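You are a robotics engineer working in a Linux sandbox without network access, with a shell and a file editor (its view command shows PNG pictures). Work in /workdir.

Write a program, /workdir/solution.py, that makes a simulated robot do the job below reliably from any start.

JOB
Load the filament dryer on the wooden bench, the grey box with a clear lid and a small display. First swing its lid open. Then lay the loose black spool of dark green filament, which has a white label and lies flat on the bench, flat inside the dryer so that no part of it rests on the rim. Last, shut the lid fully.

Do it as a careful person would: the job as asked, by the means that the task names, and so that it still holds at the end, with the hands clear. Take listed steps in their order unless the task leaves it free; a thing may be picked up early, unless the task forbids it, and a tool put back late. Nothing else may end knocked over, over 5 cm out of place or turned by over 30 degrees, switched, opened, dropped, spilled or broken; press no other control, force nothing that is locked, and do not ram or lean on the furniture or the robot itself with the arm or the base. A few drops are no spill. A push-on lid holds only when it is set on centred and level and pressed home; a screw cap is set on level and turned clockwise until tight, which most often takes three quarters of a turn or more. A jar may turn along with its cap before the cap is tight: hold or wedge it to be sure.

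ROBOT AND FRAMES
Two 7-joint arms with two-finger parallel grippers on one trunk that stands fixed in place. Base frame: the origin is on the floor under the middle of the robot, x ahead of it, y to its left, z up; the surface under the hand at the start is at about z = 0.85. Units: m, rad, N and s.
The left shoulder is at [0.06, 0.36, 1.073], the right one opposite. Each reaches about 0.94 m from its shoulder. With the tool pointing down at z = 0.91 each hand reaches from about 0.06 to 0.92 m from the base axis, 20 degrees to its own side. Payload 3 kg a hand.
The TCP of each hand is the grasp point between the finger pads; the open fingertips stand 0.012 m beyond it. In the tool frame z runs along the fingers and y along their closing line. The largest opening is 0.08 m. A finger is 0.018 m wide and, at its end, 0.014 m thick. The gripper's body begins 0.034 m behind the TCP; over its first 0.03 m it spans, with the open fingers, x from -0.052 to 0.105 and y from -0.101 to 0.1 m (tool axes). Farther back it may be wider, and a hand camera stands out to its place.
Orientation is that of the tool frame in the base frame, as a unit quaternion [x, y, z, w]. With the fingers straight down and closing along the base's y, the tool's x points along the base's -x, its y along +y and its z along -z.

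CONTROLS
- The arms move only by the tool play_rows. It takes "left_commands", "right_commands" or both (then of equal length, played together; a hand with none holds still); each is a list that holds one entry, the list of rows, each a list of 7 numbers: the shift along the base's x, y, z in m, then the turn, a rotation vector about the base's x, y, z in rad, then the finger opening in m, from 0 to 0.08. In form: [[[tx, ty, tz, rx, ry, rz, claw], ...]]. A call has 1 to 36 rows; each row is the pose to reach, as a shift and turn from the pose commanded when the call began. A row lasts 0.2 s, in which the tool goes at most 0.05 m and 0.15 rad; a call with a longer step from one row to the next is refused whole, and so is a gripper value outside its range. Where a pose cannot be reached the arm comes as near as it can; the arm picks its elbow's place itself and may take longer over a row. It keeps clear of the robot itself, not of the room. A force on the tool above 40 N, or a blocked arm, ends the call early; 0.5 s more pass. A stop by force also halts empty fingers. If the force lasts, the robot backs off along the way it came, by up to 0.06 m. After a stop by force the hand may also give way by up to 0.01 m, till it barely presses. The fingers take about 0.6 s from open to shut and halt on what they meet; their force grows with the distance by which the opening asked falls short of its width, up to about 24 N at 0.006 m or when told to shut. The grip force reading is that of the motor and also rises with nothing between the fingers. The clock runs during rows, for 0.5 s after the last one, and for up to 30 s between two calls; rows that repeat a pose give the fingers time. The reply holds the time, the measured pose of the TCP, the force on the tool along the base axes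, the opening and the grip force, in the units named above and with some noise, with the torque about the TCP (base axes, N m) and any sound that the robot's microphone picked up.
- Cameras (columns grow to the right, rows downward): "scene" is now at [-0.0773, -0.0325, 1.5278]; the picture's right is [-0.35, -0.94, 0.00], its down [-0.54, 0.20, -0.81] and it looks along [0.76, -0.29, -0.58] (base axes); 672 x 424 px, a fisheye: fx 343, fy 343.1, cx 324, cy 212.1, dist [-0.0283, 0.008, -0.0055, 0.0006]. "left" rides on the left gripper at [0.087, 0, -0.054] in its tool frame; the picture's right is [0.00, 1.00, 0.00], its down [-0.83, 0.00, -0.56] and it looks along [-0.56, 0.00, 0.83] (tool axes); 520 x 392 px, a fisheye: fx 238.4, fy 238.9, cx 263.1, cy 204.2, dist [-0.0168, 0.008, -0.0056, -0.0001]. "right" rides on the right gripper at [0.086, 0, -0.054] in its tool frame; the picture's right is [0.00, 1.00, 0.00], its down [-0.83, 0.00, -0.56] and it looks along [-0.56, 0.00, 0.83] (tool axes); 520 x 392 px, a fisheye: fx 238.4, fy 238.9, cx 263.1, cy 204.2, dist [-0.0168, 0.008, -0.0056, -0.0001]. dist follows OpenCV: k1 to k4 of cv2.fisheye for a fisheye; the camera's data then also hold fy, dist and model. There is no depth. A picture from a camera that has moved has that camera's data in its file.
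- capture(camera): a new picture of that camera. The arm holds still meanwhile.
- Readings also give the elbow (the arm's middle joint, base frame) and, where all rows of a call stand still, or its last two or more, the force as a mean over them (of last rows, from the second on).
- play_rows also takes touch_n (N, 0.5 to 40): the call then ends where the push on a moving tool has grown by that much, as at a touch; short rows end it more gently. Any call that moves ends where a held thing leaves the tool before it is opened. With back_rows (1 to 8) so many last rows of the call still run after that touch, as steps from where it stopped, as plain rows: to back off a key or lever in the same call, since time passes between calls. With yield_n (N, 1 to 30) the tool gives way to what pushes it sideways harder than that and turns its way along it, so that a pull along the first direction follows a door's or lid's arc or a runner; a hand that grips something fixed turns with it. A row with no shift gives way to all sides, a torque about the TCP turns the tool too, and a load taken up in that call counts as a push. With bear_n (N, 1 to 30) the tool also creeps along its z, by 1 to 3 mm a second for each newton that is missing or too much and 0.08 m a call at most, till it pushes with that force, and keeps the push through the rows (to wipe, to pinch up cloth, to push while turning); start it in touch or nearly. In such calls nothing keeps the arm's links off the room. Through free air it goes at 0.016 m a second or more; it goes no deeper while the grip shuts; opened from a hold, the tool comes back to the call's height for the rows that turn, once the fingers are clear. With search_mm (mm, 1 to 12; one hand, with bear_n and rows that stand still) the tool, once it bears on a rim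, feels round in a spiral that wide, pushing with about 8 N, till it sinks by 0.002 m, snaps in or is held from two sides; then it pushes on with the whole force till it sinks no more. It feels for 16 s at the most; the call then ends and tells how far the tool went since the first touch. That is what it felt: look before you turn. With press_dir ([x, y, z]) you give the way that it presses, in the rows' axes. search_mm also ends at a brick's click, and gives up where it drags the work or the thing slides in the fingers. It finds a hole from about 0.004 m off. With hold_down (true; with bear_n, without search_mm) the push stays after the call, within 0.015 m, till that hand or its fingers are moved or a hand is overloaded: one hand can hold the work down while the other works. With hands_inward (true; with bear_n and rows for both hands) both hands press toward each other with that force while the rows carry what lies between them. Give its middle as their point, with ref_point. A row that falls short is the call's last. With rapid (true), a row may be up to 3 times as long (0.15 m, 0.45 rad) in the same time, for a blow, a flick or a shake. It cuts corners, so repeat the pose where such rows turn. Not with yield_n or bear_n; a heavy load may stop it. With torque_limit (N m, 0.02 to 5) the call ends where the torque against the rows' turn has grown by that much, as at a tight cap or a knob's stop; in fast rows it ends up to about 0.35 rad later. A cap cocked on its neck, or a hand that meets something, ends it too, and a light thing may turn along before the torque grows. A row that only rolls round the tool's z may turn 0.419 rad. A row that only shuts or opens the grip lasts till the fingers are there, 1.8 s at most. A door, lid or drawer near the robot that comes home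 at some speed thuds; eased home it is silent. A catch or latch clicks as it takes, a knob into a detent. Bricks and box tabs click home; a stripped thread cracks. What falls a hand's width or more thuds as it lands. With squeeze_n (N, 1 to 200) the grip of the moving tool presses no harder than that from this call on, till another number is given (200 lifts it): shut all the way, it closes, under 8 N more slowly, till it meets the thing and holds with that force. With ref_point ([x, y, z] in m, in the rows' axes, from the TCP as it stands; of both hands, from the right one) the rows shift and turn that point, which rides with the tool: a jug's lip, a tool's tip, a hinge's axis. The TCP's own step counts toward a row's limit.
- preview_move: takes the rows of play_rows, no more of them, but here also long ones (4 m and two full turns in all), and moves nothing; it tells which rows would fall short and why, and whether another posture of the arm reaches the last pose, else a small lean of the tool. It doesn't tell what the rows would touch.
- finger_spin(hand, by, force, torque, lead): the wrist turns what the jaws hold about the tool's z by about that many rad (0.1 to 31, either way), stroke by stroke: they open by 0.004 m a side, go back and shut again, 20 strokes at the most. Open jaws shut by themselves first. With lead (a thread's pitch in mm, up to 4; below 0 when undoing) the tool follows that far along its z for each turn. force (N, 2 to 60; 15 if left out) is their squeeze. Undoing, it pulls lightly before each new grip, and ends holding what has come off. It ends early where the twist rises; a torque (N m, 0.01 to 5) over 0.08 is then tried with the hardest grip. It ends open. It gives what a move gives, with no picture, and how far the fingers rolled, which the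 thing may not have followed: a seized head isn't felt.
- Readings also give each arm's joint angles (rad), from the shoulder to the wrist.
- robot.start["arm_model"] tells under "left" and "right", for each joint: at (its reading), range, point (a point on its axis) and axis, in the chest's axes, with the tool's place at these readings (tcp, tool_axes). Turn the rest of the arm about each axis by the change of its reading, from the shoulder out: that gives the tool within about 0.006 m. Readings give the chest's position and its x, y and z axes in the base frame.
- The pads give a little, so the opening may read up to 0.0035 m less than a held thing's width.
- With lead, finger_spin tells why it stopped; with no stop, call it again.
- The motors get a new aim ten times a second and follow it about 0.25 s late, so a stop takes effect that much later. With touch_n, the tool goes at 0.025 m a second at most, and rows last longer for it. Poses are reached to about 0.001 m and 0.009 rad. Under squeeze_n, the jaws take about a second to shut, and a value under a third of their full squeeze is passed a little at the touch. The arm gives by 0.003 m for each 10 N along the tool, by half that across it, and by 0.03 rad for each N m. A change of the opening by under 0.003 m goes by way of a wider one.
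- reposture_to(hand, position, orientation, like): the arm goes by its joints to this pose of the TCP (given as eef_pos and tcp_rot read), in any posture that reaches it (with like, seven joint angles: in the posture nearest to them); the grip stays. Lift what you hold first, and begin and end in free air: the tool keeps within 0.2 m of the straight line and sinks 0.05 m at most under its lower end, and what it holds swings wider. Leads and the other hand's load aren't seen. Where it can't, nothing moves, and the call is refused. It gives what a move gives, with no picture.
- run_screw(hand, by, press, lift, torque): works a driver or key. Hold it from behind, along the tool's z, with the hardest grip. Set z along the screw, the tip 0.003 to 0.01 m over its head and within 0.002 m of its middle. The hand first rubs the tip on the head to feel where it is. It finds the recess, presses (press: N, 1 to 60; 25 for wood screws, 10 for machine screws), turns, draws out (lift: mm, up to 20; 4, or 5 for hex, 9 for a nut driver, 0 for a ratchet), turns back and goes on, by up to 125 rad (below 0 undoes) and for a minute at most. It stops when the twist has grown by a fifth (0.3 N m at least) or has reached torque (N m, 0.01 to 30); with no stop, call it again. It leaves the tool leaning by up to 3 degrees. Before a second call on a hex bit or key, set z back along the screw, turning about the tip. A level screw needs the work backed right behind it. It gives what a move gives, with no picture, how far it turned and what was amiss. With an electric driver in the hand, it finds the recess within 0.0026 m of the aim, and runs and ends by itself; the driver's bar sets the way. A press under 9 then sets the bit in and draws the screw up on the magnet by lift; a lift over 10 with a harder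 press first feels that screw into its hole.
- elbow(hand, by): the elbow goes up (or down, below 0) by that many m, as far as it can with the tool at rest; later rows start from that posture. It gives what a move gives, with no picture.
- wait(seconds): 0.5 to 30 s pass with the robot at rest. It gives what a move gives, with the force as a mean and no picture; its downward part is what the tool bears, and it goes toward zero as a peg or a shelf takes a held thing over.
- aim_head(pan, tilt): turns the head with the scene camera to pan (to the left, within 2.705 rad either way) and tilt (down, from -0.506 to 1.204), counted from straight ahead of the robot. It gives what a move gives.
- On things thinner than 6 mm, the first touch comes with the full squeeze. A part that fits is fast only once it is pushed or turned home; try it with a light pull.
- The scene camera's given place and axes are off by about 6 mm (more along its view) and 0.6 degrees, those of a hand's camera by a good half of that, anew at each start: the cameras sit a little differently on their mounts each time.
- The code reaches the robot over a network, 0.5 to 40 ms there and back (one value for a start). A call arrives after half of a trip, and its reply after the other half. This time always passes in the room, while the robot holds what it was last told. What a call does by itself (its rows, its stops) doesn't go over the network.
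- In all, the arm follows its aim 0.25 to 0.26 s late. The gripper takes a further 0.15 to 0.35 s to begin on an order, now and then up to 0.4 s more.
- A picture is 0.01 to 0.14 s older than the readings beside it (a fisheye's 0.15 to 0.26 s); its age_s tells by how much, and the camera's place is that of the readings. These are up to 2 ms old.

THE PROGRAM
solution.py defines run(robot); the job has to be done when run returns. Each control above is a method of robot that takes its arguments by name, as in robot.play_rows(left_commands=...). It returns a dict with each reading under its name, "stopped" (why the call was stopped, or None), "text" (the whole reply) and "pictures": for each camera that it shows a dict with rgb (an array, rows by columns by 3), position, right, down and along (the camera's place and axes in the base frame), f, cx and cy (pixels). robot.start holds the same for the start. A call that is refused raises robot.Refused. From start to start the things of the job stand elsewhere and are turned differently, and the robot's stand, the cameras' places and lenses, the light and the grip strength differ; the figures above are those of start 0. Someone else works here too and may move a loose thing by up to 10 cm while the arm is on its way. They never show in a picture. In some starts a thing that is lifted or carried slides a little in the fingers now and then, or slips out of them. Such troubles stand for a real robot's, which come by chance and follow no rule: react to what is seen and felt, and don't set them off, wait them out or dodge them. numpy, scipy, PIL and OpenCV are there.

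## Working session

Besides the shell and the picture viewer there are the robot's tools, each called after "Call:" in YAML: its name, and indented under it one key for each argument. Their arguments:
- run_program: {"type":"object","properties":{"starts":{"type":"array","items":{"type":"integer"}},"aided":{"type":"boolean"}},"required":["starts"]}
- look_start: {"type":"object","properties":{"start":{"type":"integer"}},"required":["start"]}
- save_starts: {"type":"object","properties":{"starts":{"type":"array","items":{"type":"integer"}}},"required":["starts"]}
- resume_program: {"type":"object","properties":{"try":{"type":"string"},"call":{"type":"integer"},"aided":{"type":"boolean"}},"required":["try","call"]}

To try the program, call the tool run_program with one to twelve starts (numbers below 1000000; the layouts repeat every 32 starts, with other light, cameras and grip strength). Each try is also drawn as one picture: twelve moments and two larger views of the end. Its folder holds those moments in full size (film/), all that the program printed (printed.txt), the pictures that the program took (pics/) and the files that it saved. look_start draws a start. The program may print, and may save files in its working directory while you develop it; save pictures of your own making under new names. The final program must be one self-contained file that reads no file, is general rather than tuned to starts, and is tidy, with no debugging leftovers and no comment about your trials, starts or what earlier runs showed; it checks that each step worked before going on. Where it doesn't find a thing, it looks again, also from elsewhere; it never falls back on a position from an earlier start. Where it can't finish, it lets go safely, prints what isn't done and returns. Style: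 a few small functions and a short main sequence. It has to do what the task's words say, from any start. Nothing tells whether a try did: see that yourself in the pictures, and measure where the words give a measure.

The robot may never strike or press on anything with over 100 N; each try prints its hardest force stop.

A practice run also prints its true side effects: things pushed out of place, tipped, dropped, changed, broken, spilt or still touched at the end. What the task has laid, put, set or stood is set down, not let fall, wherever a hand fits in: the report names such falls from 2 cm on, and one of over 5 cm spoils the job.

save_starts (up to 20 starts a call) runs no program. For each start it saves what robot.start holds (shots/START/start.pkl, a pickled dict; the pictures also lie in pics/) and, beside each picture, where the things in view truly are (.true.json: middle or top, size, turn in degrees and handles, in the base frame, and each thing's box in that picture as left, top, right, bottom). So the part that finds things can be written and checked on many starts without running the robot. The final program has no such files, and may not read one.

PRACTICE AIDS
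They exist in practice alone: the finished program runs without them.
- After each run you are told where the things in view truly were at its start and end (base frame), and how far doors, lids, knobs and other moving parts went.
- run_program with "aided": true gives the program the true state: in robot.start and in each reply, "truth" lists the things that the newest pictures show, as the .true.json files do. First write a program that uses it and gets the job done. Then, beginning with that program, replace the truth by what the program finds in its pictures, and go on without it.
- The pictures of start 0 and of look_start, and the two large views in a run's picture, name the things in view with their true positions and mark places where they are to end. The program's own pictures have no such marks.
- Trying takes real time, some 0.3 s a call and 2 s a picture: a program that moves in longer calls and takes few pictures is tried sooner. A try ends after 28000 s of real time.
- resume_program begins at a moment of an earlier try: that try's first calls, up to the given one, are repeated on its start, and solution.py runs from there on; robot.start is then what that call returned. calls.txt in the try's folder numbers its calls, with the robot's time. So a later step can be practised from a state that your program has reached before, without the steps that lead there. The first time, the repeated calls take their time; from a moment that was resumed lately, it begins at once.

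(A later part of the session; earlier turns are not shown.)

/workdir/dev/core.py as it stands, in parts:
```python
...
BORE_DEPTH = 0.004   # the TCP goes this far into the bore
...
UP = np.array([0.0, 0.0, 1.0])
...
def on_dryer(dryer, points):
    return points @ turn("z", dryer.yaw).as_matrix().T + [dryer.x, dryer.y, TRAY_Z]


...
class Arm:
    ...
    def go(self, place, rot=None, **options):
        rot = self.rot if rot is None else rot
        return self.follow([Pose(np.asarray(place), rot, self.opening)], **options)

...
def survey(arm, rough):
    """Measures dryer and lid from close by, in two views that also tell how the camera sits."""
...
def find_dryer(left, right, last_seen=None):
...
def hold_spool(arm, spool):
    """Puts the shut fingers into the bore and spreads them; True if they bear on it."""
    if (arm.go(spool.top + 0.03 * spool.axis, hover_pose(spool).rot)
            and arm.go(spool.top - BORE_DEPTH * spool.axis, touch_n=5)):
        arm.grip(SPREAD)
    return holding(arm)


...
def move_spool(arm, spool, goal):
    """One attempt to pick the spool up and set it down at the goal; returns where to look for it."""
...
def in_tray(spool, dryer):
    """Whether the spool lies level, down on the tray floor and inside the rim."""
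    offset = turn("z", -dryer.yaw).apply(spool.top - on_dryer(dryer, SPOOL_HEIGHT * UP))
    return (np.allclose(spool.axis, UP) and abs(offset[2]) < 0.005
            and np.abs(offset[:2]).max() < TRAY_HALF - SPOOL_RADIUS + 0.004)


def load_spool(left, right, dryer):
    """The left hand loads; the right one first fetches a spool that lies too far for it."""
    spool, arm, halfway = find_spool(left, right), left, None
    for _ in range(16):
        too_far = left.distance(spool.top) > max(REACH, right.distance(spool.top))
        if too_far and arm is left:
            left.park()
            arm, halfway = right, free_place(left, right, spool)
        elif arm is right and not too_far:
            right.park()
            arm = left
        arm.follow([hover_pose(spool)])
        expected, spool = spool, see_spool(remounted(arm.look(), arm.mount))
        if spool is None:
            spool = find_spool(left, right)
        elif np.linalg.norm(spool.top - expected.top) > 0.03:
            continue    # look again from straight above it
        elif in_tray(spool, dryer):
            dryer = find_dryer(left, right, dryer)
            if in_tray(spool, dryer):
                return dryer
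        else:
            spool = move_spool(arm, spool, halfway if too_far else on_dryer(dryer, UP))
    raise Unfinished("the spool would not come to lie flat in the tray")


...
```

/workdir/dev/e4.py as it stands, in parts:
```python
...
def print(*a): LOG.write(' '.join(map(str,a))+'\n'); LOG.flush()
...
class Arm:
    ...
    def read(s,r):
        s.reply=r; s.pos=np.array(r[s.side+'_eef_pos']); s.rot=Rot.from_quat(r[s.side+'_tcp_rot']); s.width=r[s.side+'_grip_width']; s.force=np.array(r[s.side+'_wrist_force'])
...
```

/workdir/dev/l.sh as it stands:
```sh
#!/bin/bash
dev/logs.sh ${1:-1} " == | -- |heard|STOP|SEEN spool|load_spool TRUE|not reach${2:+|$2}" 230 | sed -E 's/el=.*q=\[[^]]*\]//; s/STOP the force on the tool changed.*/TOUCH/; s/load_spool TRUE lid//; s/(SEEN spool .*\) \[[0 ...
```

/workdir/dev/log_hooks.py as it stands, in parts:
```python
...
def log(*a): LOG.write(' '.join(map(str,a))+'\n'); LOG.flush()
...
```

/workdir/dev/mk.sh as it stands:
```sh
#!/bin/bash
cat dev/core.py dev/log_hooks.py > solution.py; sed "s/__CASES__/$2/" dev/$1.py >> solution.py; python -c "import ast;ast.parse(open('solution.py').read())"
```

View /workdir/dev/m.png

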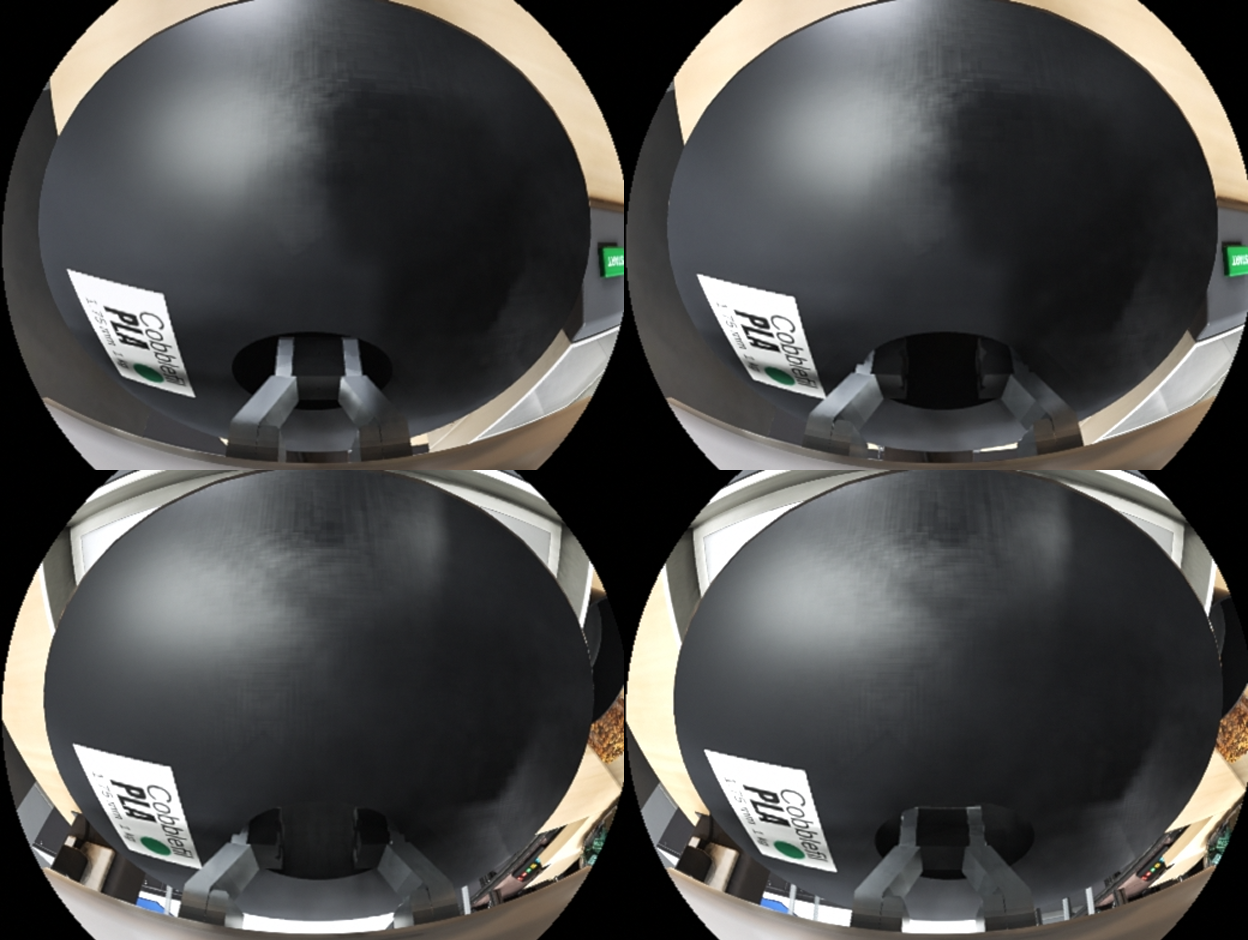

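```bash
cd /workdir && python - <<'E'
s=open('dev/core.py').read()
a='''            and arm.go(spool.top - BORE_DEPTH * spool.axis, touch_n=5)):'''
b='''            and arm.go(spool.top - BORE_DEPTH * spool.axis, step=0.002, touch_n=5)):'''
assert a in s; s=s.replace(a,b)
a='''        elif in_tray(spool, dryer):
            dryer = find_dryer(left, right, dryer)
            if in_tray(spool, dryer):
                return dryer
        else:
            spool = move_spool(arm, spool, halfway if too_far else on_dryer(dryer, UP))
'''
b='''        elif in_tray(spool, dryer):
            return find_dryer(left, right, dryer)
        elif too_far:
            spool = move_spool(right, spool, halfway)
        else:
            spool = move_spool(left, spool, on_dryer(dryer, UP))
            dryer = survey(left, dryer) or dryer
'''
assert a in s; s=s.replace(a,b)
open('dev/core.py','w').write(s)
E
cat > dev/h6.py <<'E'

# the dryer is believed to stand elsewhere when the spool is first carried
_ls=load_spool
def load_spool(left,right,dryer):
    k=int(abs(left.robot.start['left_eef_pos'][0])*1e4)%4
    dx,dy=[(0,-0.05),(-0.04,0.03),(0,0.07),(-0.02,-0.025)][k]
    log('  -- OFFSET',dx,dy)
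    return _ls(left,right,dryer._replace(x=dryer.x+dx,y=dryer.y+dy))
E
dev/mk.sh h6 x
```

```text
(no output)
```

Call:
run_program:
  starts: [134,128,130,131,132,135]
  aided: true

```text
start 134: the program ran to its end; ended at 276 s after 147 calls; force stops 0; side effects: none; picture: runs/027_start134/film.png
truly, at the start (base frame, m): dryer lid middle [0.765, 0.09, 0.952], turned to -0.0 degrees (shut 0.0, open 105.0); part-used green spool middle [0.639, -0.198, 0.883], turned -176.0 degrees; filament dryer top [0.77, 0.09, 0.89], turned -90.0 degrees
truly, at the end (base frame, m): dryer lid middle [0.766, 0.09, 0.952], turned to -0.0 degrees (shut 0.0, open 105.0); part-used green spool middle [0.772, 0.091, 0.923], turned -179.0 degrees
truly, parts that move: dryer lid turns from 0 (shut) to 105 (open) degrees: -0 at the start, -0 to 105 on the way, -0 at the end; heat dial turns from -60 (shut) to 60 (open) degrees: -0 at the start, -0 to -0 on the way, -0 at the end; start key slides from 0 (shut) to 3 (open) mm: -0 at the start, -0 to -0 on the way, -0 at the end; bench scale tare button slides from 0 (shut) to 2 (open) mm: -0 at the start, -0 to -0 on the way, -0 at the end

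start 128: the program ran to its end; ended at 231 s after 120 calls; force stops 0; side effects: none; picture: runs/027_start128/film.png
truly, at the start (base frame, m): dryer lid middle [0.665, 0.14, 0.952], turned to -0.0 degrees (shut 0.0, open 105.0); part-used green spool middle [0.421, -0.135, 0.883], turned 75.0 degrees; filament dryer top [0.67, 0.14, 0.89], turned -90.0 degrees
truly, at the end (base frame, m): dryer lid middle [0.665, 0.14, 0.952], turned to -0.0 degrees (shut 0.0, open 105.0); part-used green spool middle [0.673, 0.141, 0.923], turned 74.0 degrees; lid middle [0.52, 0.43, 0.918], turned -90.0 degrees
truly, parts that move: dryer lid turns from 0 (shut) to 105 (open) degrees: -0 at the start, -0 to 105 on the way, -0 at the end; heat dial turns from -60 (shut) to 60 (open) degrees: -0 at the start, -0 to -0 on the way, -0 at the end; start key slides from 0 (shut) to 3 (open) mm: -0 at the start, -0 to -0 on the way, -0 at the end; bench scale tare button slides from 0 (shut) to 2 (open) mm: -0 at the start, -0 to -0 on the way, -0 at the end

start 130: the program ran to its end; ended at 218 s after 118 calls; force stops 0; side effects: none; picture: runs/027_start130/film.png
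truly, at the start (base frame, m): dryer lid middle [0.765, 0.14, 0.952], turned to -0.0 degrees (shut 0.0, open 105.0); part-used green spool middle [0.617, -0.135, 0.883], turned 57.0 degrees; filament dryer top [0.77, 0.14, 0.89], turned -90.0 degrees
truly, at the end (base frame, m): dryer lid middle [0.766, 0.14, 0.952], turned to -0.0 degrees (shut 0.0, open 105.0); part-used green spool middle [0.773, 0.139, 0.923], turned 59.0 degrees
truly, parts that move: dryer lid turns from 0 (shut) to 105 (open) degrees: -0 at the start, -0 to 105 on the way, -0 at the end; heat dial turns from -60 (shut) to 60 (open) degrees: -0 at the start, -0 to -0 on the way, 0 at the end; start key slides from 0 (shut) to 3 (open) mm: -0 at the start, -0 to -0 on the way, -0 at the end; bench scale tare button slides from 0 (shut) to 2 (open) mm: -0 at the start, -0 to -0 on the way, -0 at the end

start 131: the program ran to its end; ended at 227 s after 119 calls; force stops 0; side effects: none; picture: runs/027_start131/film.png
truly, at the start (base frame, m): dryer lid middle [0.715, 0.09, 0.952], turned to -0.0 degrees (shut 0.0, open 105.0); part-used green spool middle [0.519, -0.155, 0.883], turned 6.0 degrees; filament dryer top [0.72, 0.09, 0.89], turned -90.0 degrees
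truly, at the end (base frame, m): dryer lid middle [0.716, 0.09, 0.952], turned to -0.0 degrees (shut 0.0, open 105.0); part-used green spool middle [0.722, 0.091, 0.923], turned 7.0 degrees
truly, parts that move: dryer lid turns from 0 (shut) to 105 (open) degrees: -0 at the start, -0 to 105 on the way, -0 at the end; heat dial turns from -60 (shut) to 60 (open) degrees: -0 at the start, -0 to -0 on the way, 0 at the end; start key slides from 0 (shut) to 3 (open) mm: -0 at the start, -0 to -0 on the way, -0 at the end; bench scale tare button slides from 0 (shut) to 2 (open) mm: -0 at the start, -0 to -0 on the way, -0 at the end

start 132: the program ran to its end; ended at 233 s after 119 calls; force stops 0; side effects: none; picture: runs/027_start132/film.png
truly, at the start (base frame, m): dryer lid middle [0.765, 0.14, 0.952], turned to -0.0 degrees (shut 0.0, open 105.0); part-used green spool middle [0.533, -0.128, 0.883], turned -95.0 degrees; filament dryer top [0.77, 0.14, 0.89], turned -90.0 degrees; lid middle [0.62, 0.43, 0.918], turned -90.0 degrees
truly, at the end (base frame, m): dryer lid middle [0.766, 0.14, 0.952], turned to -0.0 degrees (shut 0.0, open 105.0); part-used green spool middle [0.77, 0.138, 0.923], turned -92.0 degrees
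truly, parts that move: dryer lid turns from 0 (shut) to 105 (open) degrees: -0 at the start, -0 to 105 on the way, -0 at the end; heat dial turns from -60 (shut) to 60 (open) degrees: -0 at the start, -0 to -0 on the way, -0 at the end; start key slides from 0 (shut) to 3 (open) mm: -0 at the start, -0 to -0 on the way, -0 at the end; bench scale tare button slides from 0 (shut) to 2 (open) mm: -0 at the start, -0 to -0 on the way, -0 at the end

start 135: the program ran to its end; ended at 231 s after 119 calls; force stops 0; side effects: none; picture: runs/027_start135/film.png
truly, at the start (base frame, m): dryer lid middle [0.715, 0.09, 0.952], turned to -0.0 degrees (shut 0.0, open 105.0); part-used green spool middle [0.512, -0.197, 0.883], turned 29.0 degrees; filament dryer top [0.72, 0.09, 0.89], turned -90.0 degrees
truly, at the end (base frame, m): dryer lid middle [0.715, 0.09, 0.952], turned to -0.0 degrees (shut 0.0, open 105.0); part-used green spool middle [0.721, 0.089, 0.923], turned 29.0 degrees
truly, parts that move: dryer lid turns from 0 (shut) to 105 (open) degrees: -0 at the start, -0 to 105 on the way, -0 at the end; heat dial turns from -60 (shut) to 60 (open) degrees: -0 at the start, -0 to -0 on the way, 0 at the end; start key slides from 0 (shut) to 3 (open) mm: -0 at the start, -0 to -0 on the way, -0 at the end; bench scale tare button slides from 0 (shut) to 2 (open) mm: -0 at the start, -0 to -0 on the way, -0 at the end
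```

```bash
cd /workdir && for d in runs/027_*; do echo "== $d"; awk '/OFFSET/{f=1} f' $d/log.txt | grep -E "OFFSET|SEEN|TRUE.*load_spool|load_spool TRUE|heard|hear|passed" | sed -E 's/  +/ /g; s/load_spool TRUE lid//; s/(\[0\.[0-9]+, 0\.[0-9]+), 0\.[0-9]+, 0\.[0-9]+, 0\.[0-9]+\]/\1]/' | cut -c1-120 | head -12; done
```

```text
== runs/027_start128
 -- OFFSET -0.02 -0.025
 SEEN spool 8 ([0.4206, -0.136, 0.916], 0.0) [0.87, 0.5]
 shot 9  105.0 dryer [0.67, 0.14, 0.89] 0.0 spool [0.421, -0.135, 0.883] 0
 SEEN spool 9 ([0.4202, -0.1324, 0.916], 0.0) [0.77, 0.46]
 SEEN dryer 11 [0.6705, 0.1414, -0.094, 105.0] [0.7, 0.7] [-2.2 -0.2 0.4 -0. -0.1 0. ]
 shot 12  105.0 dryer [0.67, 0.14, 0.89] 0.0 spool [0.652, 0.116, 0.934] 7
 SEEN spool 12 ([0.6519, 0.1219, 0.9678], 6.6) [0.79, 0.78]
 SEEN dryer 14 [0.6702, 0.1416, 0.0183, 105.0] [0.72, 0.72] [-2.3 -0.7 0.5 0. -0.1 0. ]
 shot 15  105.0 dryer [0.67, 0.14, 0.89] 0.0 spool [0.673, 0.141, 0.923] 0
 SEEN spool 15 ([0.6731, 0.144, 0.956], 0.0) [0.76, 0.35]
 SEEN dryer 17 [0.6704, 0.141, -0.004, 105.0] [0.73, 0.72] [-2.4 -0.5 0.9 0. -0.1 0. ]
 SEEN dryer 19 [0.6704, 0.141, -0.1243, 72.2533] [0.72, 0.72, 0.14] [-2.4 -0.7 1.9 0. -0.2 0. ]
== runs/027_start130
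 -- OFFSET -0.04 0.03
 SEEN spool 8 ([0.6182, -0.1404, 0.916], 0.0) [0.85, 0.68]
 shot 9  105.0 dryer [0.77, 0.141, 0.89] 0.0 spool [0.617, -0.135, 0.883] 0
 SEEN spool 9 ([0.6149, -0.1346, 0.916], 0.0) [0.77, 0.38]
 SEEN dryer 11 [0.7688, 0.1393, -0.3254, 105.0] [0.75, 0.74] [-0. -0.7 0.7 -0. 0. 0. ]
 shot 12  105.0 dryer [0.77, 0.141, 0.89] 0.0 spool [0.518, -0.127, 0.883] 0
 SEEN spool 12 ([0.5148, -0.1264, 0.916], 0.0) [0.57, 0.34]
 shot 13  105.0 dryer [0.77, 0.141, 0.89] 0.0 spool [0.518, -0.127, 0.883] 0
 SEEN spool 13 ([0.5151, -0.1274, 0.916], 0.0) [0.77, 0.44]
 SEEN dryer 15 [0.769, 0.1404, -0.199, 105.0] [0.71, 0.7, 0.14, 0.13] [ 0.5 -0.7 1.5 0. 0. 0. ]
 shot 16  105.0 dryer [0.77, 0.141, 0.89] 0.0 spool [0.772, 0.139, 0.923] 0
 SEEN spool 16 ([0.7704, 0.1392, 0.956], 0.0) [0.79, 0.33]
== runs/027_start131
 -- OFFSET -0.04 0.03
 SEEN spool 8 ([0.52, -0.1652, 0.916], 0.0) [0.9, 0.74]
 shot 9  105.0 dryer [0.72, 0.09, 0.89] 0.0 spool [0.519, -0.155, 0.883] 0
 SEEN spool 9 ([0.518, -0.1531, 0.916], 0.0) [0.76, 0.33]
 SEEN dryer 11 [0.7204, 0.0915, 0.0091, 105.0] [0.64, 0.63] [-1.9 -2.2 -0.7 0.1 -0.1 0. ]
 shot 12  105.0 dryer [0.72, 0.09, 0.89] 0.0 spool [0.683, 0.118, 0.941] 11
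 SEEN spool 12 ([0.6873, 0.1154, 0.9731], 10.8) [0.66, 0.33]
 SEEN dryer 14 [0.7198, 0.0914, 0.0972, 105.0] [0.7, 0.7] [-1.8 -2.4 -0.8 0.1 -0.1 -0. ]
 shot 15  105.0 dryer [0.72, 0.09, 0.89] 0.0 spool [0.722, 0.091, 0.923] 0
 SEEN spool 15 ([0.7211, 0.0922, 0.956], 0.0) [0.74, 0.36]
 SEEN dryer 17 [0.7197, 0.0913, 0.1174, 105.0] [0.69, 0.69] [-2. -2.2 -0.9 0.1 -0.1 -0. ]
 SEEN dryer 19 [0.7204, 0.0913, 0.1399, 72.6045] [0.69, 0.69] [-1.7 -2.5 0.6 0.1 -0.1 -0. ]
== runs/027_start132
 -- OFFSET -0.04 0.03
 SEEN spool 8 ([0.5477, -0.1224, 0.916], 0.0) [0.87, 0.65]
 shot 9  105.0 dryer [0.77, 0.14, 0.89] 0.0 spool [0.533, -0.128, 0.883] 0
 SEEN spool 9 ([0.5318, -0.1286, 0.916], 0.0) [0.75, 0.31]
 SEEN dryer 11 [0.7698, 0.1386, 0.1566, 105.0] [0.57, 0.57] [-0.7 2. -7.8 -0.1 0. -0. ]
 shot 12  105.0 dryer [0.77, 0.14, 0.89] 0.0 spool [0.733, 0.166, 0.941] 11
 SEEN spool 12 ([0.7377, 0.1611, 0.9699], 10.9) [0.73, 0.4]
 SEEN dryer 14 [0.7696, 0.1382, 0.0224, 105.0] [0.62, 0.62] [-0.4 1.8 -8.1 -0.1 -0. 0. ]
 shot 15  105.0 dryer [0.77, 0.14, 0.89] 0.0 spool [0.77, 0.138, 0.923] 0
 SEEN spool 15 ([0.7694, 0.1378, 0.956], 0.0) [0.82, 0.34]
 SEEN dryer 17 [0.7695, 0.1383, 0.1024, 105.0] [0.63, 0.63] [-0.5 1.8 -8.5 -0.1 -0. 0. ]
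 SEEN dryer 19 [0.7692, 0.1386, -0.0508, 71.968] [0.63, 0.63] [-1.2 2.2 -9. -0.1 0. 0.2]
== runs/027_start134
 -- OFFSET -0.02 -0.025
 SEEN spool 8 ([0.6298, -0.1976, 0.916], 0.0) [0.82, 0.53]
 SEEN free [ 0.436 -0.04 0.85 ]
 shot 10  105.0 dryer [0.77, 0.09, 0.89] 0.0 spool [0.639, -0.198, 0.883] 0
 SEEN spool 10 ([0.6383, -0.2012, 0.916], 0.0) [0.82, 0.28]
 shot 11  105.0 dryer [0.77, 0.09, 0.89] 0.0 spool [0.714, -0.142, 0.883] 0
 SEEN spool 11 ([0.7135, -0.1449, 0.916], 0.0) [0.77, 0.3]
 shot 12  105.0 dryer [0.77, 0.09, 0.89] 0.0 spool [0.714, -0.142, 0.883] 0
 SEEN spool 12 ([0.7128, -0.145, 0.916], 0.0) [0.78, 0.31]
 shot 13  105.0 dryer [0.77, 0.09, 0.89] 0.0 spool [0.435, -0.039, 0.883] 0
 SEEN spool 13 ([0.435, -0.0394, 0.916], 0.0) [0.72, 0.33]
 SEEN dryer 15 [0.7701, 0.0889, -0.0426, 105.0] [0.63, 0.63] [-1. -1.4 0.2 0.1 -0.1 0. ]
== runs/027_start135
 -- OFFSET 0 0.07
 SEEN spool 8 ([0.5125, -0.1962, 0.916], 0.0) [0.79, 0.57]
 shot 9  105.0 dryer [0.72, 0.09, 0.89] 0.0 spool [0.512, -0.197, 0.883] 0
 SEEN spool 9 ([0.513, -0.1964, 0.916], 0.0) [0.69, 0.36]
 SEEN dryer 11 [0.7215, 0.0895, 0.1085, 105.0] [0.58, 0.58] [-0. -2.4 -2.7 0.1 0. 0. ]
 shot 12  105.0 dryer [0.72, 0.09, 0.89] 0.0 spool [0.722, 0.161, 0.938] 9
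 SEEN spool 12 ([0.7221, 0.1566, 0.969], 9.2) [0.73, 0.34]
 SEEN dryer 14 [0.7219, 0.09, 0.0369, 105.0] [0.63, 0.63] [ 0.4 -1.9 -2.5 0.2 0. 0. ]
 shot 15  105.0 dryer [0.72, 0.09, 0.89] 0.0 spool [0.721, 0.089, 0.923] 0
 SEEN spool 15 ([0.7224, 0.0898, 0.956], 0.0) [0.76, 0.39]
 SEEN dryer 17 [0.7221, 0.09, -0.017, 105.0] [0.63, 0.63] [ 0.5 -2. -2.3 0.2 0. 0. ]
 SEEN dryer 19 [0.7218, 0.09, -0.0639, 72.7403] [0.66, 0.66] [ 0.6 -1.9 -2.2 0.2 -0. 0. ]
```

```bash
cd /workdir && cp dev/core.py solution.py && (python -m pyflakes solution.py 2>&1 | head); awk 'length>100{print FILENAME": "FNR": "length}' solution.py; wc -l solution.py; python - <<'E'
import ast,re
s=open('/workdir/solution.py').read(); t=ast.parse(s)
names=[n.name for n in ast.walk(t) if isinstance(n,(ast.FunctionDef,ast.ClassDef))]+[x.id for n in t.body if isinstance(n,ast.Assign) for tg in n.targets for x in ast.walk(tg) if isinstance(x,ast.Name)]+[a.asname or a.name for n in t.body if isinstance(n,(ast.Import,ast.ImportFrom)) for a in n.names]
print('used once only:',[n for n in names if len(re.findall(r'\b'+n+r'\b',s))<2])
print('open/print:',re.findall(r'.*\b(?:open|print)\(.*',s))
E
```

```text
python3.13: No module named pyflakes
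solution.py: 225: 103
solution.py: 260: 101
solution.py: 353: 102
solution.py: 548: 101
608 solution.py
used once only: ['__init__']
open/print: ['        print(f"Not done: {\', \'.join(to_do)} ({reason}).")']
```

Call:
run_program:
  starts: [140,141,142,143,144,145,146,147,148,149]

```text
start 140: the program ran to its end; ended at 223 s after 121 calls; force stops 0; side effects: none; picture: runs/028_start140/film.png
truly, at the start (base frame, m): dryer lid middle [0.765, 0.14, 0.952], turned to -0.0 degrees (shut 0.0, open 105.0); part-used green spool middle [0.606, -0.145, 0.883], turned -141.0 degrees; filament dryer top [0.77, 0.14, 0.89], turned -90.0 degrees; lid middle [0.62, 0.43, 0.918], turned -90.0 degrees
truly, at the end (base frame, m): dryer lid middle [0.765, 0.14, 0.952], turned to -0.0 degrees (shut 0.0, open 105.0); part-used green spool middle [0.77, 0.136, 0.923], turned -144.0 degrees
truly, parts that move: dryer lid turns from 0 (shut) to 105 (open) degrees: -0 at the start, -0 to 105 on the way, -0 at the end; heat dial turns from -60 (shut) to 60 (open) degrees: -0 at the start, -0 to -0 on the way, -0 at the end; start key slides from 0 (shut) to 3 (open) mm: -0 at the start, -0 to -0 on the way, -0 at the end; bench scale tare button slides from 0 (shut) to 2 (open) mm: -0 at the start, -0 to -0 on the way, -0 at the end

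start 141: the program ran to its end; ended at 200 s after 102 calls; force stops 0; side effects: none; picture: runs/028_start141/film.png
truly, at the start (base frame, m): dryer lid middle [0.665, 0.14, 0.952], turned to -0.0 degrees (shut 0.0, open 105.0); part-used green spool middle [0.435, -0.161, 0.883], turned 178.0 degrees
truly, at the end (base frame, m): dryer lid middle [0.666, 0.14, 0.952], turned to -0.0 degrees (shut 0.0, open 105.0); part-used green spool middle [0.672, 0.139, 0.923], turned 178.0 degrees; lid middle [0.52, 0.43, 0.918], turned -90.0 degrees
truly, parts that move: dryer lid turns from 0 (shut) to 105 (open) degrees: -0 at the start, -0 to 105 on the way, -0 at the end; heat dial turns from -60 (shut) to 60 (open) degrees: -0 at the start, -0 to -0 on the way, -0 at the end; start key slides from 0 (shut) to 3 (open) mm: -0 at the start, -0 to -0 on the way, -0 at the end; bench scale tare button slides from 0 (shut) to 2 (open) mm: -0 at the start, -0 to -0 on the way, -0 at the end

start 142: the program ran to its end; ended at 198 s after 102 calls; force stops 0; side effects: none; picture: runs/028_start142/film.png
truly, at the start (base frame, m): dryer lid middle [0.665, 0.14, 0.952], turned to -0.0 degrees (shut 0.0, open 105.0); part-used green spool middle [0.364, -0.126, 0.883], turned -11.0 degrees; filament dryer top [0.67, 0.14, 0.89], turned -90.0 degrees; lid middle [0.52, 0.43, 0.918], turned -90.0 degrees
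truly, at the end (base frame, m): dryer lid middle [0.666, 0.14, 0.952], turned to -0.0 degrees (shut 0.0, open 105.0); part-used green spool middle [0.671, 0.142, 0.923], turned -9.0 degrees; lid middle [0.52, 0.43, 0.918], turned -90.0 degrees
truly, parts that move: dryer lid turns from 0 (shut) to 105 (open) degrees: -0 at the start, -0 to 105 on the way, -0 at the end; heat dial turns from -60 (shut) to 60 (open) degrees: -0 at the start, -0 to -0 on the way, -0 at the end; start key slides from 0 (shut) to 3 (open) mm: -0 at the start, -0 to -0 on the way, -0 at the end; bench scale tare button slides from 0 (shut) to 2 (open) mm: -0 at the start, -0 to -0 on the way, -0 at the end

start 143: the program ran to its end; ended at 205 s after 106 calls; force stops 0; side effects: none; picture: runs/028_start143/film.png
truly, at the start (base frame, m): dryer lid middle [0.715, 0.19, 0.952], turned to -0.0 degrees (shut 0.0, open 105.0); part-used green spool middle [0.428, -0.094, 0.883], turned -149.0 degrees; filament dryer top [0.72, 0.19, 0.89], turned -90.0 degrees
truly, at the end (base frame, m): dryer lid middle [0.715, 0.19, 0.952], turned to -0.0 degrees (shut 0.0, open 105.0); part-used green spool middle [0.72, 0.191, 0.923], turned -149.0 degrees; lid middle [0.57, 0.48, 0.918], turned -90.0 degrees
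truly, parts that move: dryer lid turns from 0 (shut) to 105 (open) degrees: -0 at the start, -0 to 105 on the way, -0 at the end; heat dial turns from -60 (shut) to 60 (open) degrees: -0 at the start, -0 to -0 on the way, -0 at the end; start key slides from 0 (shut) to 3 (open) mm: -0 at the start, -0 to -0 on the way, -0 at the end; bench scale tare button slides from 0 (shut) to 2 (open) mm: -0 at the start, -0 to -0 on the way, -0 at the end

start 144: the program ran to its end; ended at 221 s after 119 calls; force stops 0; side effects: none; picture: runs/028_start144/film.png
truly, at the start (base frame, m): dryer lid middle [0.665, 0.14, 0.952], turned to -0.0 degrees (shut 0.0, open 105.0); part-used green spool middle [0.492, -0.171, 0.883], turned -88.0 degrees; filament dryer top [0.67, 0.14, 0.89], turned -90.0 degrees; lid middle [0.52, 0.43, 0.918], turned -90.0 degrees; bead dish middle [0.625, 0.325, 0.871], turned -90.0 degrees
truly, at the end (base frame, m): dryer lid middle [0.665, 0.14, 0.952], turned to -0.0 degrees (shut 0.0, open 105.0); part-used green spool middle [0.671, 0.14, 0.923], turned -89.0 degrees; lid middle [0.52, 0.43, 0.918], turned -90.0 degrees
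truly, parts that move: dryer lid turns from 0 (shut) to 105 (open) degrees: -0 at the start, -0 to 105 on the way, -0 at the end; heat dial turns from -60 (shut) to 60 (open) degrees: -0 at the start, -0 to -0 on the way, -0 at the end; start key slides from 0 (shut) to 3 (open) mm: -0 at the start, -0 to -0 on the way, -0 at the end; bench scale tare button slides from 0 (shut) to 2 (open) mm: -0 at the start, -0 to -0 on the way, -0 at the end

start 145: the program ran to its end; ended at 257 s after 135 calls; force stops 0; side effects: none; picture: runs/028_start145/film.png
truly, at the start (base frame, m): dryer lid middle [0.765, 0.14, 0.952], turned to -0.0 degrees (shut 0.0, open 105.0); part-used green spool middle [0.722, -0.113, 0.883], turned -6.0 degrees; filament dryer top [0.77, 0.14, 0.89], turned -90.0 degrees
truly, at the end (base frame, m): dryer lid middle [0.765, 0.14, 0.952], turned to -0.0 degrees (shut 0.0, open 105.0); part-used green spool middle [0.773, 0.139, 0.923], turned -5.0 degrees
truly, parts that move: dryer lid turns from 0 (shut) to 105 (open) degrees: -0 at the start, -0 to 105 on the way, -0 at the end; heat dial turns from -60 (shut) to 60 (open) degrees: -0 at the start, -0 to -0 on the way, -0 at the end; start key slides from 0 (shut) to 3 (open) mm: -0 at the start, -0 to -0 on the way, -0 at the end; bench scale tare button slides from 0 (shut) to 2 (open) mm: -0 at the start, -0 to -0 on the way, -0 at the end

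start 146: the program ran to its end; ended at 236 s after 119 calls; force stops 0; side effects: none; picture: runs/028_start146/film.png
truly, at the start (base frame, m): dryer lid middle [0.765, 0.09, 0.952], turned to -0.0 degrees (shut 0.0, open 105.0); part-used green spool middle [0.708, -0.192, 0.883], turned -109.0 degrees; filament dryer top [0.77, 0.09, 0.89], turned -90.0 degrees
truly, at the end (base frame, m): dryer lid middle [0.765, 0.09, 0.952], turned to -0.0 degrees (shut 0.0, open 105.0); part-used green spool middle [0.772, 0.087, 0.923], turned -113.0 degrees
truly, parts that move: dryer lid turns from 0 (shut) to 105 (open) degrees: -0 at the start, -0 to 105 on the way, -0 at the end; heat dial turns from -60 (shut) to 60 (open) degrees: -0 at the start, -0 to -0 on the way, -0 at the end; start key slides from 0 (shut) to 3 (open) mm: -0 at the start, -0 to -0 on the way, -0 at the end; bench scale tare button slides from 0 (shut) to 2 (open) mm: -0 at the start, -0 to -0 on the way, -0 at the end

start 147: the program ran to its end; ended at 200 s after 101 calls; force stops 0; side effects: none; picture: runs/028_start147/film.png
truly, at the start (base frame, m): dryer lid middle [0.765, 0.14, 0.952], turned to -0.0 degrees (shut 0.0, open 105.0); part-used green spool middle [0.504, -0.143, 0.883], turned 125.0 degrees; filament dryer top [0.77, 0.14, 0.89], turned -90.0 degrees
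truly, at the end (base frame, m): dryer lid middle [0.766, 0.14, 0.952], turned to -0.0 degrees (shut 0.0, open 105.0); part-used green spool middle [0.771, 0.143, 0.923], turned 125.0 degrees
truly, parts that move: dryer lid turns from 0 (shut) to 105 (open) degrees: -0 at the start, -0 to 105 on the way, -0 at the end; heat dial turns from -60 (shut) to 60 (open) degrees: -0 at the start, -0 to -0 on the way, -0 at the end; start key slides from 0 (shut) to 3 (open) mm: -0 at the start, -0 to -0 on the way, -0 at the end; bench scale tare button slides from 0 (shut) to 2 (open) mm: -0 at the start, -0 to -0 on the way, -0 at the end

start 148: the program ran to its end; ended at 199 s after 102 calls; force stops 0; side effects: none; picture: runs/028_start148/film.png
truly, at the start (base frame, m): dryer lid middle [0.715, 0.14, 0.952], turned to -0.0 degrees (shut 0.0, open 105.0); part-used green spool middle [0.548, -0.135, 0.883], turned -119.0 degrees; filament dryer top [0.72, 0.14, 0.89], turned -90.0 degrees
truly, at the end (base frame, m): dryer lid middle [0.715, 0.14, 0.952], turned to -0.0 degrees (shut 0.0, open 105.0); part-used green spool middle [0.722, 0.142, 0.923], turned -119.0 degrees; lid middle [0.57, 0.43, 0.918], turned -90.0 degrees
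truly, parts that move: dryer lid turns from 0 (shut) to 105 (open) degrees: -0 at the start, -0 to 105 on the way, -0 at the end; heat dial turns from -60 (shut) to 60 (open) degrees: -0 at the start, -0 to -0 on the way, 0 at the end; start key slides from 0 (shut) to 3 (open) mm: -0 at the start, -0 to -0 on the way, -0 at the end; bench scale tare button slides from 0 (shut) to 2 (open) mm: -0 at the start, -0 to -0 on the way, -0 at the end

start 149: the program ran to its end; ended at 193 s after 101 calls; force stops 0; side effects: none; picture: runs/028_start149/film.png
truly, at the start (base frame, m): dryer lid middle [0.765, 0.14, 0.952], turned to -0.0 degrees (shut 0.0, open 105.0); part-used green spool middle [0.482, -0.149, 0.883], turned 26.0 degrees; filament dryer top [0.77, 0.14, 0.89], turned -90.0 degrees
truly, at the end (base frame, m): dryer lid middle [0.766, 0.14, 0.952], turned to -0.0 degrees (shut 0.0, open 105.0); part-used green spool middle [0.771, 0.141, 0.923], turned 27.0 degrees
truly, parts that move: dryer lid turns from 0 (shut) to 105 (open) degrees: -0 at the start, -0 to 105 on the way, -0 at the end; heat dial turns from -60 (shut) to 60 (open) degrees: -0 at the start, -0 to -0 on the way, -0 at the end; start key slides from 0 (shut) to 3 (open) mm: -0 at the start, -0 to -0 on the way, -0 at the end
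```

Call:
run_program:
  starts: [150,151,152,153,154,155,156,157,158,159]

```text
start 150: the program ran to its end; ended at 227 s after 119 calls; force stops 0; side effects: none; picture: runs/029_start150/film.png
truly, at the start (base frame, m): dryer lid middle [0.715, 0.14, 0.952], turned to -0.0 degrees (shut 0.0, open 105.0); part-used green spool middle [0.449, -0.122, 0.883], turned 104.0 degrees; filament dryer top [0.72, 0.14, 0.89], turned -90.0 degrees
truly, at the end (base frame, m): dryer lid middle [0.715, 0.14, 0.952], turned to -0.0 degrees (shut 0.0, open 105.0); part-used green spool middle [0.719, 0.139, 0.923], turned 103.0 degrees
truly, parts that move: dryer lid turns from 0 (shut) to 105 (open) degrees: -0 at the start, -0 to 105 on the way, -0 at the end; heat dial turns from -60 (shut) to 60 (open) degrees: -0 at the start, -0 to -0 on the way, -0 at the end; start key slides from 0 (shut) to 3 (open) mm: -0 at the start, -0 to -0 on the way, -0 at the end; bench scale tare button slides from 0 (shut) to 2 (open) mm: -0 at the start, -0 to -0 on the way, -0 at the end

start 151: the program ran to its end; ended at 225 s after 119 calls; force stops 0; side effects: none; picture: runs/029_start151/film.png
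truly, at the start (base frame, m): dryer lid middle [0.715, 0.14, 0.952], turned to -0.0 degrees (shut 0.0, open 105.0); part-used green spool middle [0.425, -0.147, 0.883], turned -74.0 degrees; filament dryer top [0.72, 0.14, 0.89], turned -90.0 degrees
truly, at the end (base frame, m): dryer lid middle [0.716, 0.14, 0.952], turned to -0.0 degrees (shut 0.0, open 105.0); part-used green spool middle [0.717, 0.138, 0.923], turned -73.0 degrees; lid middle [0.57, 0.43, 0.918], turned -90.0 degrees
truly, parts that move: dryer lid turns from 0 (shut) to 105 (open) degrees: -0 at the start, -0 to 105 on the way, -0 at the end; heat dial turns from -60 (shut) to 60 (open) degrees: -0 at the start, -0 to -0 on the way, -0 at the end; start key slides from 0 (shut) to 3 (open) mm: -0 at the start, -0 to -0 on the way, -0 at the end; bench scale tare button slides from 0 (shut) to 2 (open) mm: -0 at the start, -0 to -0 on the way, -0 at the end

start 152: the program ran to its end; ended at 196 s after 101 calls; force stops 0; side effects: none; picture: runs/029_start152/film.png
truly, at the start (base frame, m): dryer lid middle [0.765, 0.14, 0.952], turned to -0.0 degrees (shut 0.0, open 105.0); part-used green spool middle [0.486, -0.138, 0.883], turned -31.0 degrees; filament dryer top [0.77, 0.14, 0.89], turned -90.0 degrees
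truly, at the end (base frame, m): dryer lid middle [0.766, 0.14, 0.952], turned to -0.0 degrees (shut 0.0, open 105.0); part-used green spool middle [0.773, 0.14, 0.923], turned -31.0 degrees
truly, parts that move: dryer lid turns from 0 (shut) to 105 (open) degrees: -0 at the start, -0 to 105 on the way, -0 at the end; heat dial turns from -60 (shut) to 60 (open) degrees: -0 at the start, -0 to -0 on the way, -0 at the end; start key slides from 0 (shut) to 3 (open) mm: -0 at the start, -0 to -0 on the way, -0 at the end; bench scale tare button slides from 0 (shut) to 2 (open) mm: -0 at the start, -0 to -0 on the way, -0 at the end

start 153: the program ran to its end; ended at 198 s after 102 calls; force stops 0; side effects: none; picture: runs/029_start153/film.png
truly, at the start (base frame, m): dryer lid middle [0.715, 0.19, 0.952], turned to -0.0 degrees (shut 0.0, open 105.0); part-used green spool middle [0.584, -0.099, 0.883], turned 9.0 degrees; filament dryer top [0.72, 0.19, 0.89], turned -90.0 degrees
truly, at the end (base frame, m): dryer lid middle [0.715, 0.19, 0.952], turned to -0.0 degrees (shut 0.0, open 105.0); part-used green spool middle [0.721, 0.188, 0.923], turned 9.0 degrees; lid middle [0.57, 0.48, 0.918], turned -90.0 degrees
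truly, parts that move: dryer lid turns from 0 (shut) to 105 (open) degrees: -0 at the start, -0 to 105 on the way, -0 at the end; heat dial turns from -60 (shut) to 60 (open) degrees: -0 at the start, -0 to -0 on the way, -0 at the end; start key slides from 0 (shut) to 3 (open) mm: -0 at the start, -0 to -0 on the way, -0 at the end; bench scale tare button slides from 0 (shut) to 2 (open) mm: -0 at the start, -0 to -0 on the way, -0 at the end

start 154: the program ran to its end; ended at 231 s after 118 calls; force stops 0; side effects: none; picture: runs/029_start154/film.png
truly, at the start (base frame, m): dryer lid middle [0.765, 0.09, 0.952], turned to -0.0 degrees (shut 0.0, open 105.0); part-used green spool middle [0.595, -0.191, 0.883], turned -148.0 degrees; filament dryer top [0.77, 0.09, 0.89], turned -90.0 degrees; lid middle [0.62, 0.38, 0.918], turned -90.0 degrees
truly, at the end (base frame, m): dryer lid middle [0.766, 0.09, 0.952], turned to -0.0 degrees (shut 0.0, open 105.0); part-used green spool middle [0.772, 0.089, 0.923], turned -149.0 degrees
truly, parts that move: dryer lid turns from 0 (shut) to 105 (open) degrees: -0 at the start, -0 to 105 on the way, -0 at the end; heat dial turns from -60 (shut) to 60 (open) degrees: -0 at the start, -0 to -0 on the way, -0 at the end; start key slides from 0 (shut) to 3 (open) mm: -0 at the start, -0 to -0 on the way, -0 at the end; bench scale tare button slides from 0 (shut) to 2 (open) mm: -0 at the start, -0 to -0 on the way, -0 at the end

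start 155: the program ran to its end; ended at 237 s after 119 calls; force stops 0; side effects: none; picture: runs/029_start155/film.png
truly, at the start (base frame, m): dryer lid middle [0.715, 0.09, 0.952], turned to -0.0 degrees (shut 0.0, open 105.0); part-used green spool middle [0.647, -0.193, 0.883], turned -121.0 degrees; filament dryer top [0.72, 0.09, 0.89], turned -90.0 degrees
truly, at the end (base frame, m): dryer lid middle [0.715, 0.09, 0.952], turned to -0.0 degrees (shut 0.0, open 105.0); part-used green spool middle [0.725, 0.087, 0.923], turned -121.0 degrees
truly, parts that move: dryer lid turns from 0 (shut) to 105 (open) degrees: -0 at the start, -0 to 105 on the way, -0 at the end; heat dial turns from -60 (shut) to 60 (open) degrees: -0 at the start, -0 to -0 on the way, 0 at the end; start key slides from 0 (shut) to 3 (open) mm: -0 at the start, -0 to -0 on the way, -0 at the end; bench scale tare button slides from 0 (shut) to 2 (open) mm: -0 at the start, -0 to -0 on the way, -0 at the end

start 156: the program ran to its end; ended at 229 s after 118 calls; force stops 0; side effects: none; picture: runs/029_start156/film.png
truly, at the start (base frame, m): dryer lid middle [0.765, 0.09, 0.952], turned to -0.0 degrees (shut 0.0, open 105.0); part-used green spool middle [0.597, -0.185, 0.883], turned 167.0 degrees; filament dryer top [0.77, 0.09, 0.89], turned -90.0 degrees
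truly, at the end (base frame, m): dryer lid middle [0.766, 0.09, 0.952], turned to -0.0 degrees (shut 0.0, open 105.0); part-used green spool middle [0.775, 0.093, 0.923], turned 167.0 degrees
truly, parts that move: dryer lid turns from 0 (shut) to 105 (open) degrees: -0 at the start, -0 to 105 on the way, -0 at the end; heat dial turns from -60 (shut) to 60 (open) degrees: -0 at the start, -0 to -0 on the way, 0 at the end; start key slides from 0 (shut) to 3 (open) mm: -0 at the start, -0 to -0 on the way, -0 at the end; bench scale tare button slides from 0 (shut) to 2 (open) mm: -0 at the start, -0 to -0 on the way, -0 at the end

start 157: the program ran to its end; ended at 255 s after 130 calls; force stops 0; side effects: none; picture: runs/029_start157/film.png
truly, at the start (base frame, m): dryer lid middle [0.715, 0.14, 0.952], turned to -0.0 degrees (shut 0.0, open 105.0); part-used green spool middle [0.588, -0.123, 0.883], turned 168.0 degrees; filament dryer top [0.72, 0.14, 0.89], turned -90.0 degrees
truly, at the end (base frame, m): dryer lid middle [0.715, 0.14, 0.952], turned to -0.0 degrees (shut 0.0, open 105.0); part-used green spool middle [0.721, 0.135, 0.923], turned 168.0 degrees; lid middle [0.57, 0.43, 0.918], turned -90.0 degrees
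truly, parts that move: dryer lid turns from 0 (shut) to 105 (open) degrees: -0 at the start, -0 to 105 on the way, -0 at the end; heat dial turns from -60 (shut) to 60 (open) degrees: -0 at the start, -0 to -0 on the way, -0 at the end; start key slides from 0 (shut) to 3 (open) mm: -0 at the start, -0 to -0 on the way, -0 at the end; bench scale tare button slides from 0 (shut) to 2 (open) mm: -0 at the start, -0 to -0 on the way, -0 at the end

start 158: the program ran to its end; ended at 200 s after 102 calls; force stops 0; side effects: none; picture: runs/029_start158/film.png
truly, at the start (base frame, m): dryer lid middle [0.665, 0.14, 0.952], turned to -0.0 degrees (shut 0.0, open 105.0); part-used green spool middle [0.489, -0.15, 0.883], turned -138.0 degrees; filament dryer top [0.67, 0.14, 0.89], turned -90.0 degrees; lid middle [0.52, 0.43, 0.918], turned -90.0 degrees
truly, at the end (base frame, m): dryer lid middle [0.666, 0.14, 0.952], turned to -0.0 degrees (shut 0.0, open 105.0); part-used green spool middle [0.671, 0.139, 0.923], turned -138.0 degrees; lid middle [0.52, 0.43, 0.918], turned -90.0 degrees
truly, parts that move: dryer lid turns from 0 (shut) to 105 (open) degrees: -0 at the start, -0 to 105 on the way, -0 at the end; heat dial turns from -60 (shut) to 60 (open) degrees: -0 at the start, -0 to -0 on the way, -0 at the end; start key slides from 0 (shut) to 3 (open) mm: -0 at the start, -0 to -0 on the way, -0 at the end; bench scale tare button slides from 0 (shut) to 2 (open) mm: -0 at the start, -0 to -0 on the way, -0 at the end

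start 159: the program ran to its end; ended at 219 s after 118 calls; force stops 0; side effects: none; picture: runs/029_start159/film.png
truly, at the start (base frame, m): dryer lid middle [0.715, 0.14, 0.952], turned to -0.0 degrees (shut 0.0, open 105.0); part-used green spool middle [0.534, -0.141, 0.883], turned -55.0 degrees; filament dryer top [0.72, 0.14, 0.89], turned -90.0 degrees
truly, at the end (base frame, m): dryer lid middle [0.715, 0.14, 0.952], turned to -0.0 degrees (shut 0.0, open 105.0); part-used green spool middle [0.721, 0.14, 0.923], turned -55.0 degrees; lid middle [0.57, 0.43, 0.918], turned -90.0 degrees
truly, parts that move: dryer lid turns from 0 (shut) to 105 (open) degrees: -0 at the start, -0 to 105 on the way, -0 at the end; heat dial turns from -60 (shut) to 60 (open) degrees: -0 at the start, -0 to -0 on the way, -0 at the end; start key slides from 0 (shut) to 3 (open) mm: -0 at the start, -0 to -0 on the way, -0 at the end; bench scale tare button slides from 0 (shut) to 2 (open) mm: -0 at the start, -0 to -0 on the way, -0 at the end
```

```bash
cd /workdir && for d in runs/028_* runs/029_*; do echo "$d printed=[$(cat $d/printed.txt)] pics: $(ls $d/pics | grep png | sed -E 's/[0-9]+_//; s/.png//' | cut -c1 | tr -d '\n')"; done; ls runs/028_start143 runs/028_start143/pics | head -60
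```

```text
runs/028_start140 printed=[] pics: lrssllllllsllllsllllllllll
runs/028_start141 printed=[] pics: lrssllllllsllllllllll
runs/028_start142 printed=[] pics: lrssllllllsllllllllll
runs/028_start143 printed=[] pics: lrsssllllllsllllllllll
runs/028_start144 printed=[] pics: lrssllllllsllllllllllllll
runs/028_start145 printed=[] pics: lrssllllllssrllllllllllllll
runs/028_start146 printed=[] pics: lrssllllllssrllllllllll
runs/028_start147 printed=[] pics: lrssllllllsllllllllll
runs/028_start148 printed=[] pics: lrssllllllsllllllllll
runs/028_start149 printed=[] pics: lrssllllllsllllllllll
runs/029_start150 printed=[] pics: lrssllllllsllllllllllllll
runs/029_start151 printed=[] pics: lrssllllllsllllllllllllll
runs/029_start152 printed=[] pics: lrssllllllsllllllllll
runs/029_start153 printed=[] pics: lrssllllllsllllllllll
runs/029_start154 printed=[] pics: lrssllllllssrllllllllll
runs/029_start155 printed=[] pics: lrssllllllssrllllllllll
runs/029_start156 printed=[] pics: lrssllllllssrllllllllll
runs/029_start157 printed=[] pics: lrssllllllsllllllllllllll
runs/029_start158 printed=[] pics: lrssllllllsllllllllll
runs/029_start159 printed=[] pics: lrssllllllsllllllllllllll
runs/028_start143:
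calls.txt
film
film.png
pics
printed.txt
solution.py

runs/028_start143/pics:
000_left.json
000_left.png
000_right.json
000_right.png
000_scene.json
000_scene.png
004_scene.json
004_scene.png
010_scene.json
010_scene.png
014_left.json
014_left.png
018_left.json
018_left.png
032_left.json
032_left.png
035_left.json
035_left.png
051_left.json
051_left.png
054_left.json
054_left.png
058_scene.json
058_scene.png
062_left.json
062_left.png
078_left.json
078_left.png
082_left.json
082_left.png
086_left.json
086_left.png
090_left.json
090_left.png
094_left.json
094_left.png
110_left.json
110_left.png
114_left.json
114_left.png
126_left.json
126_left.png
129_left.json
129_left.png
```

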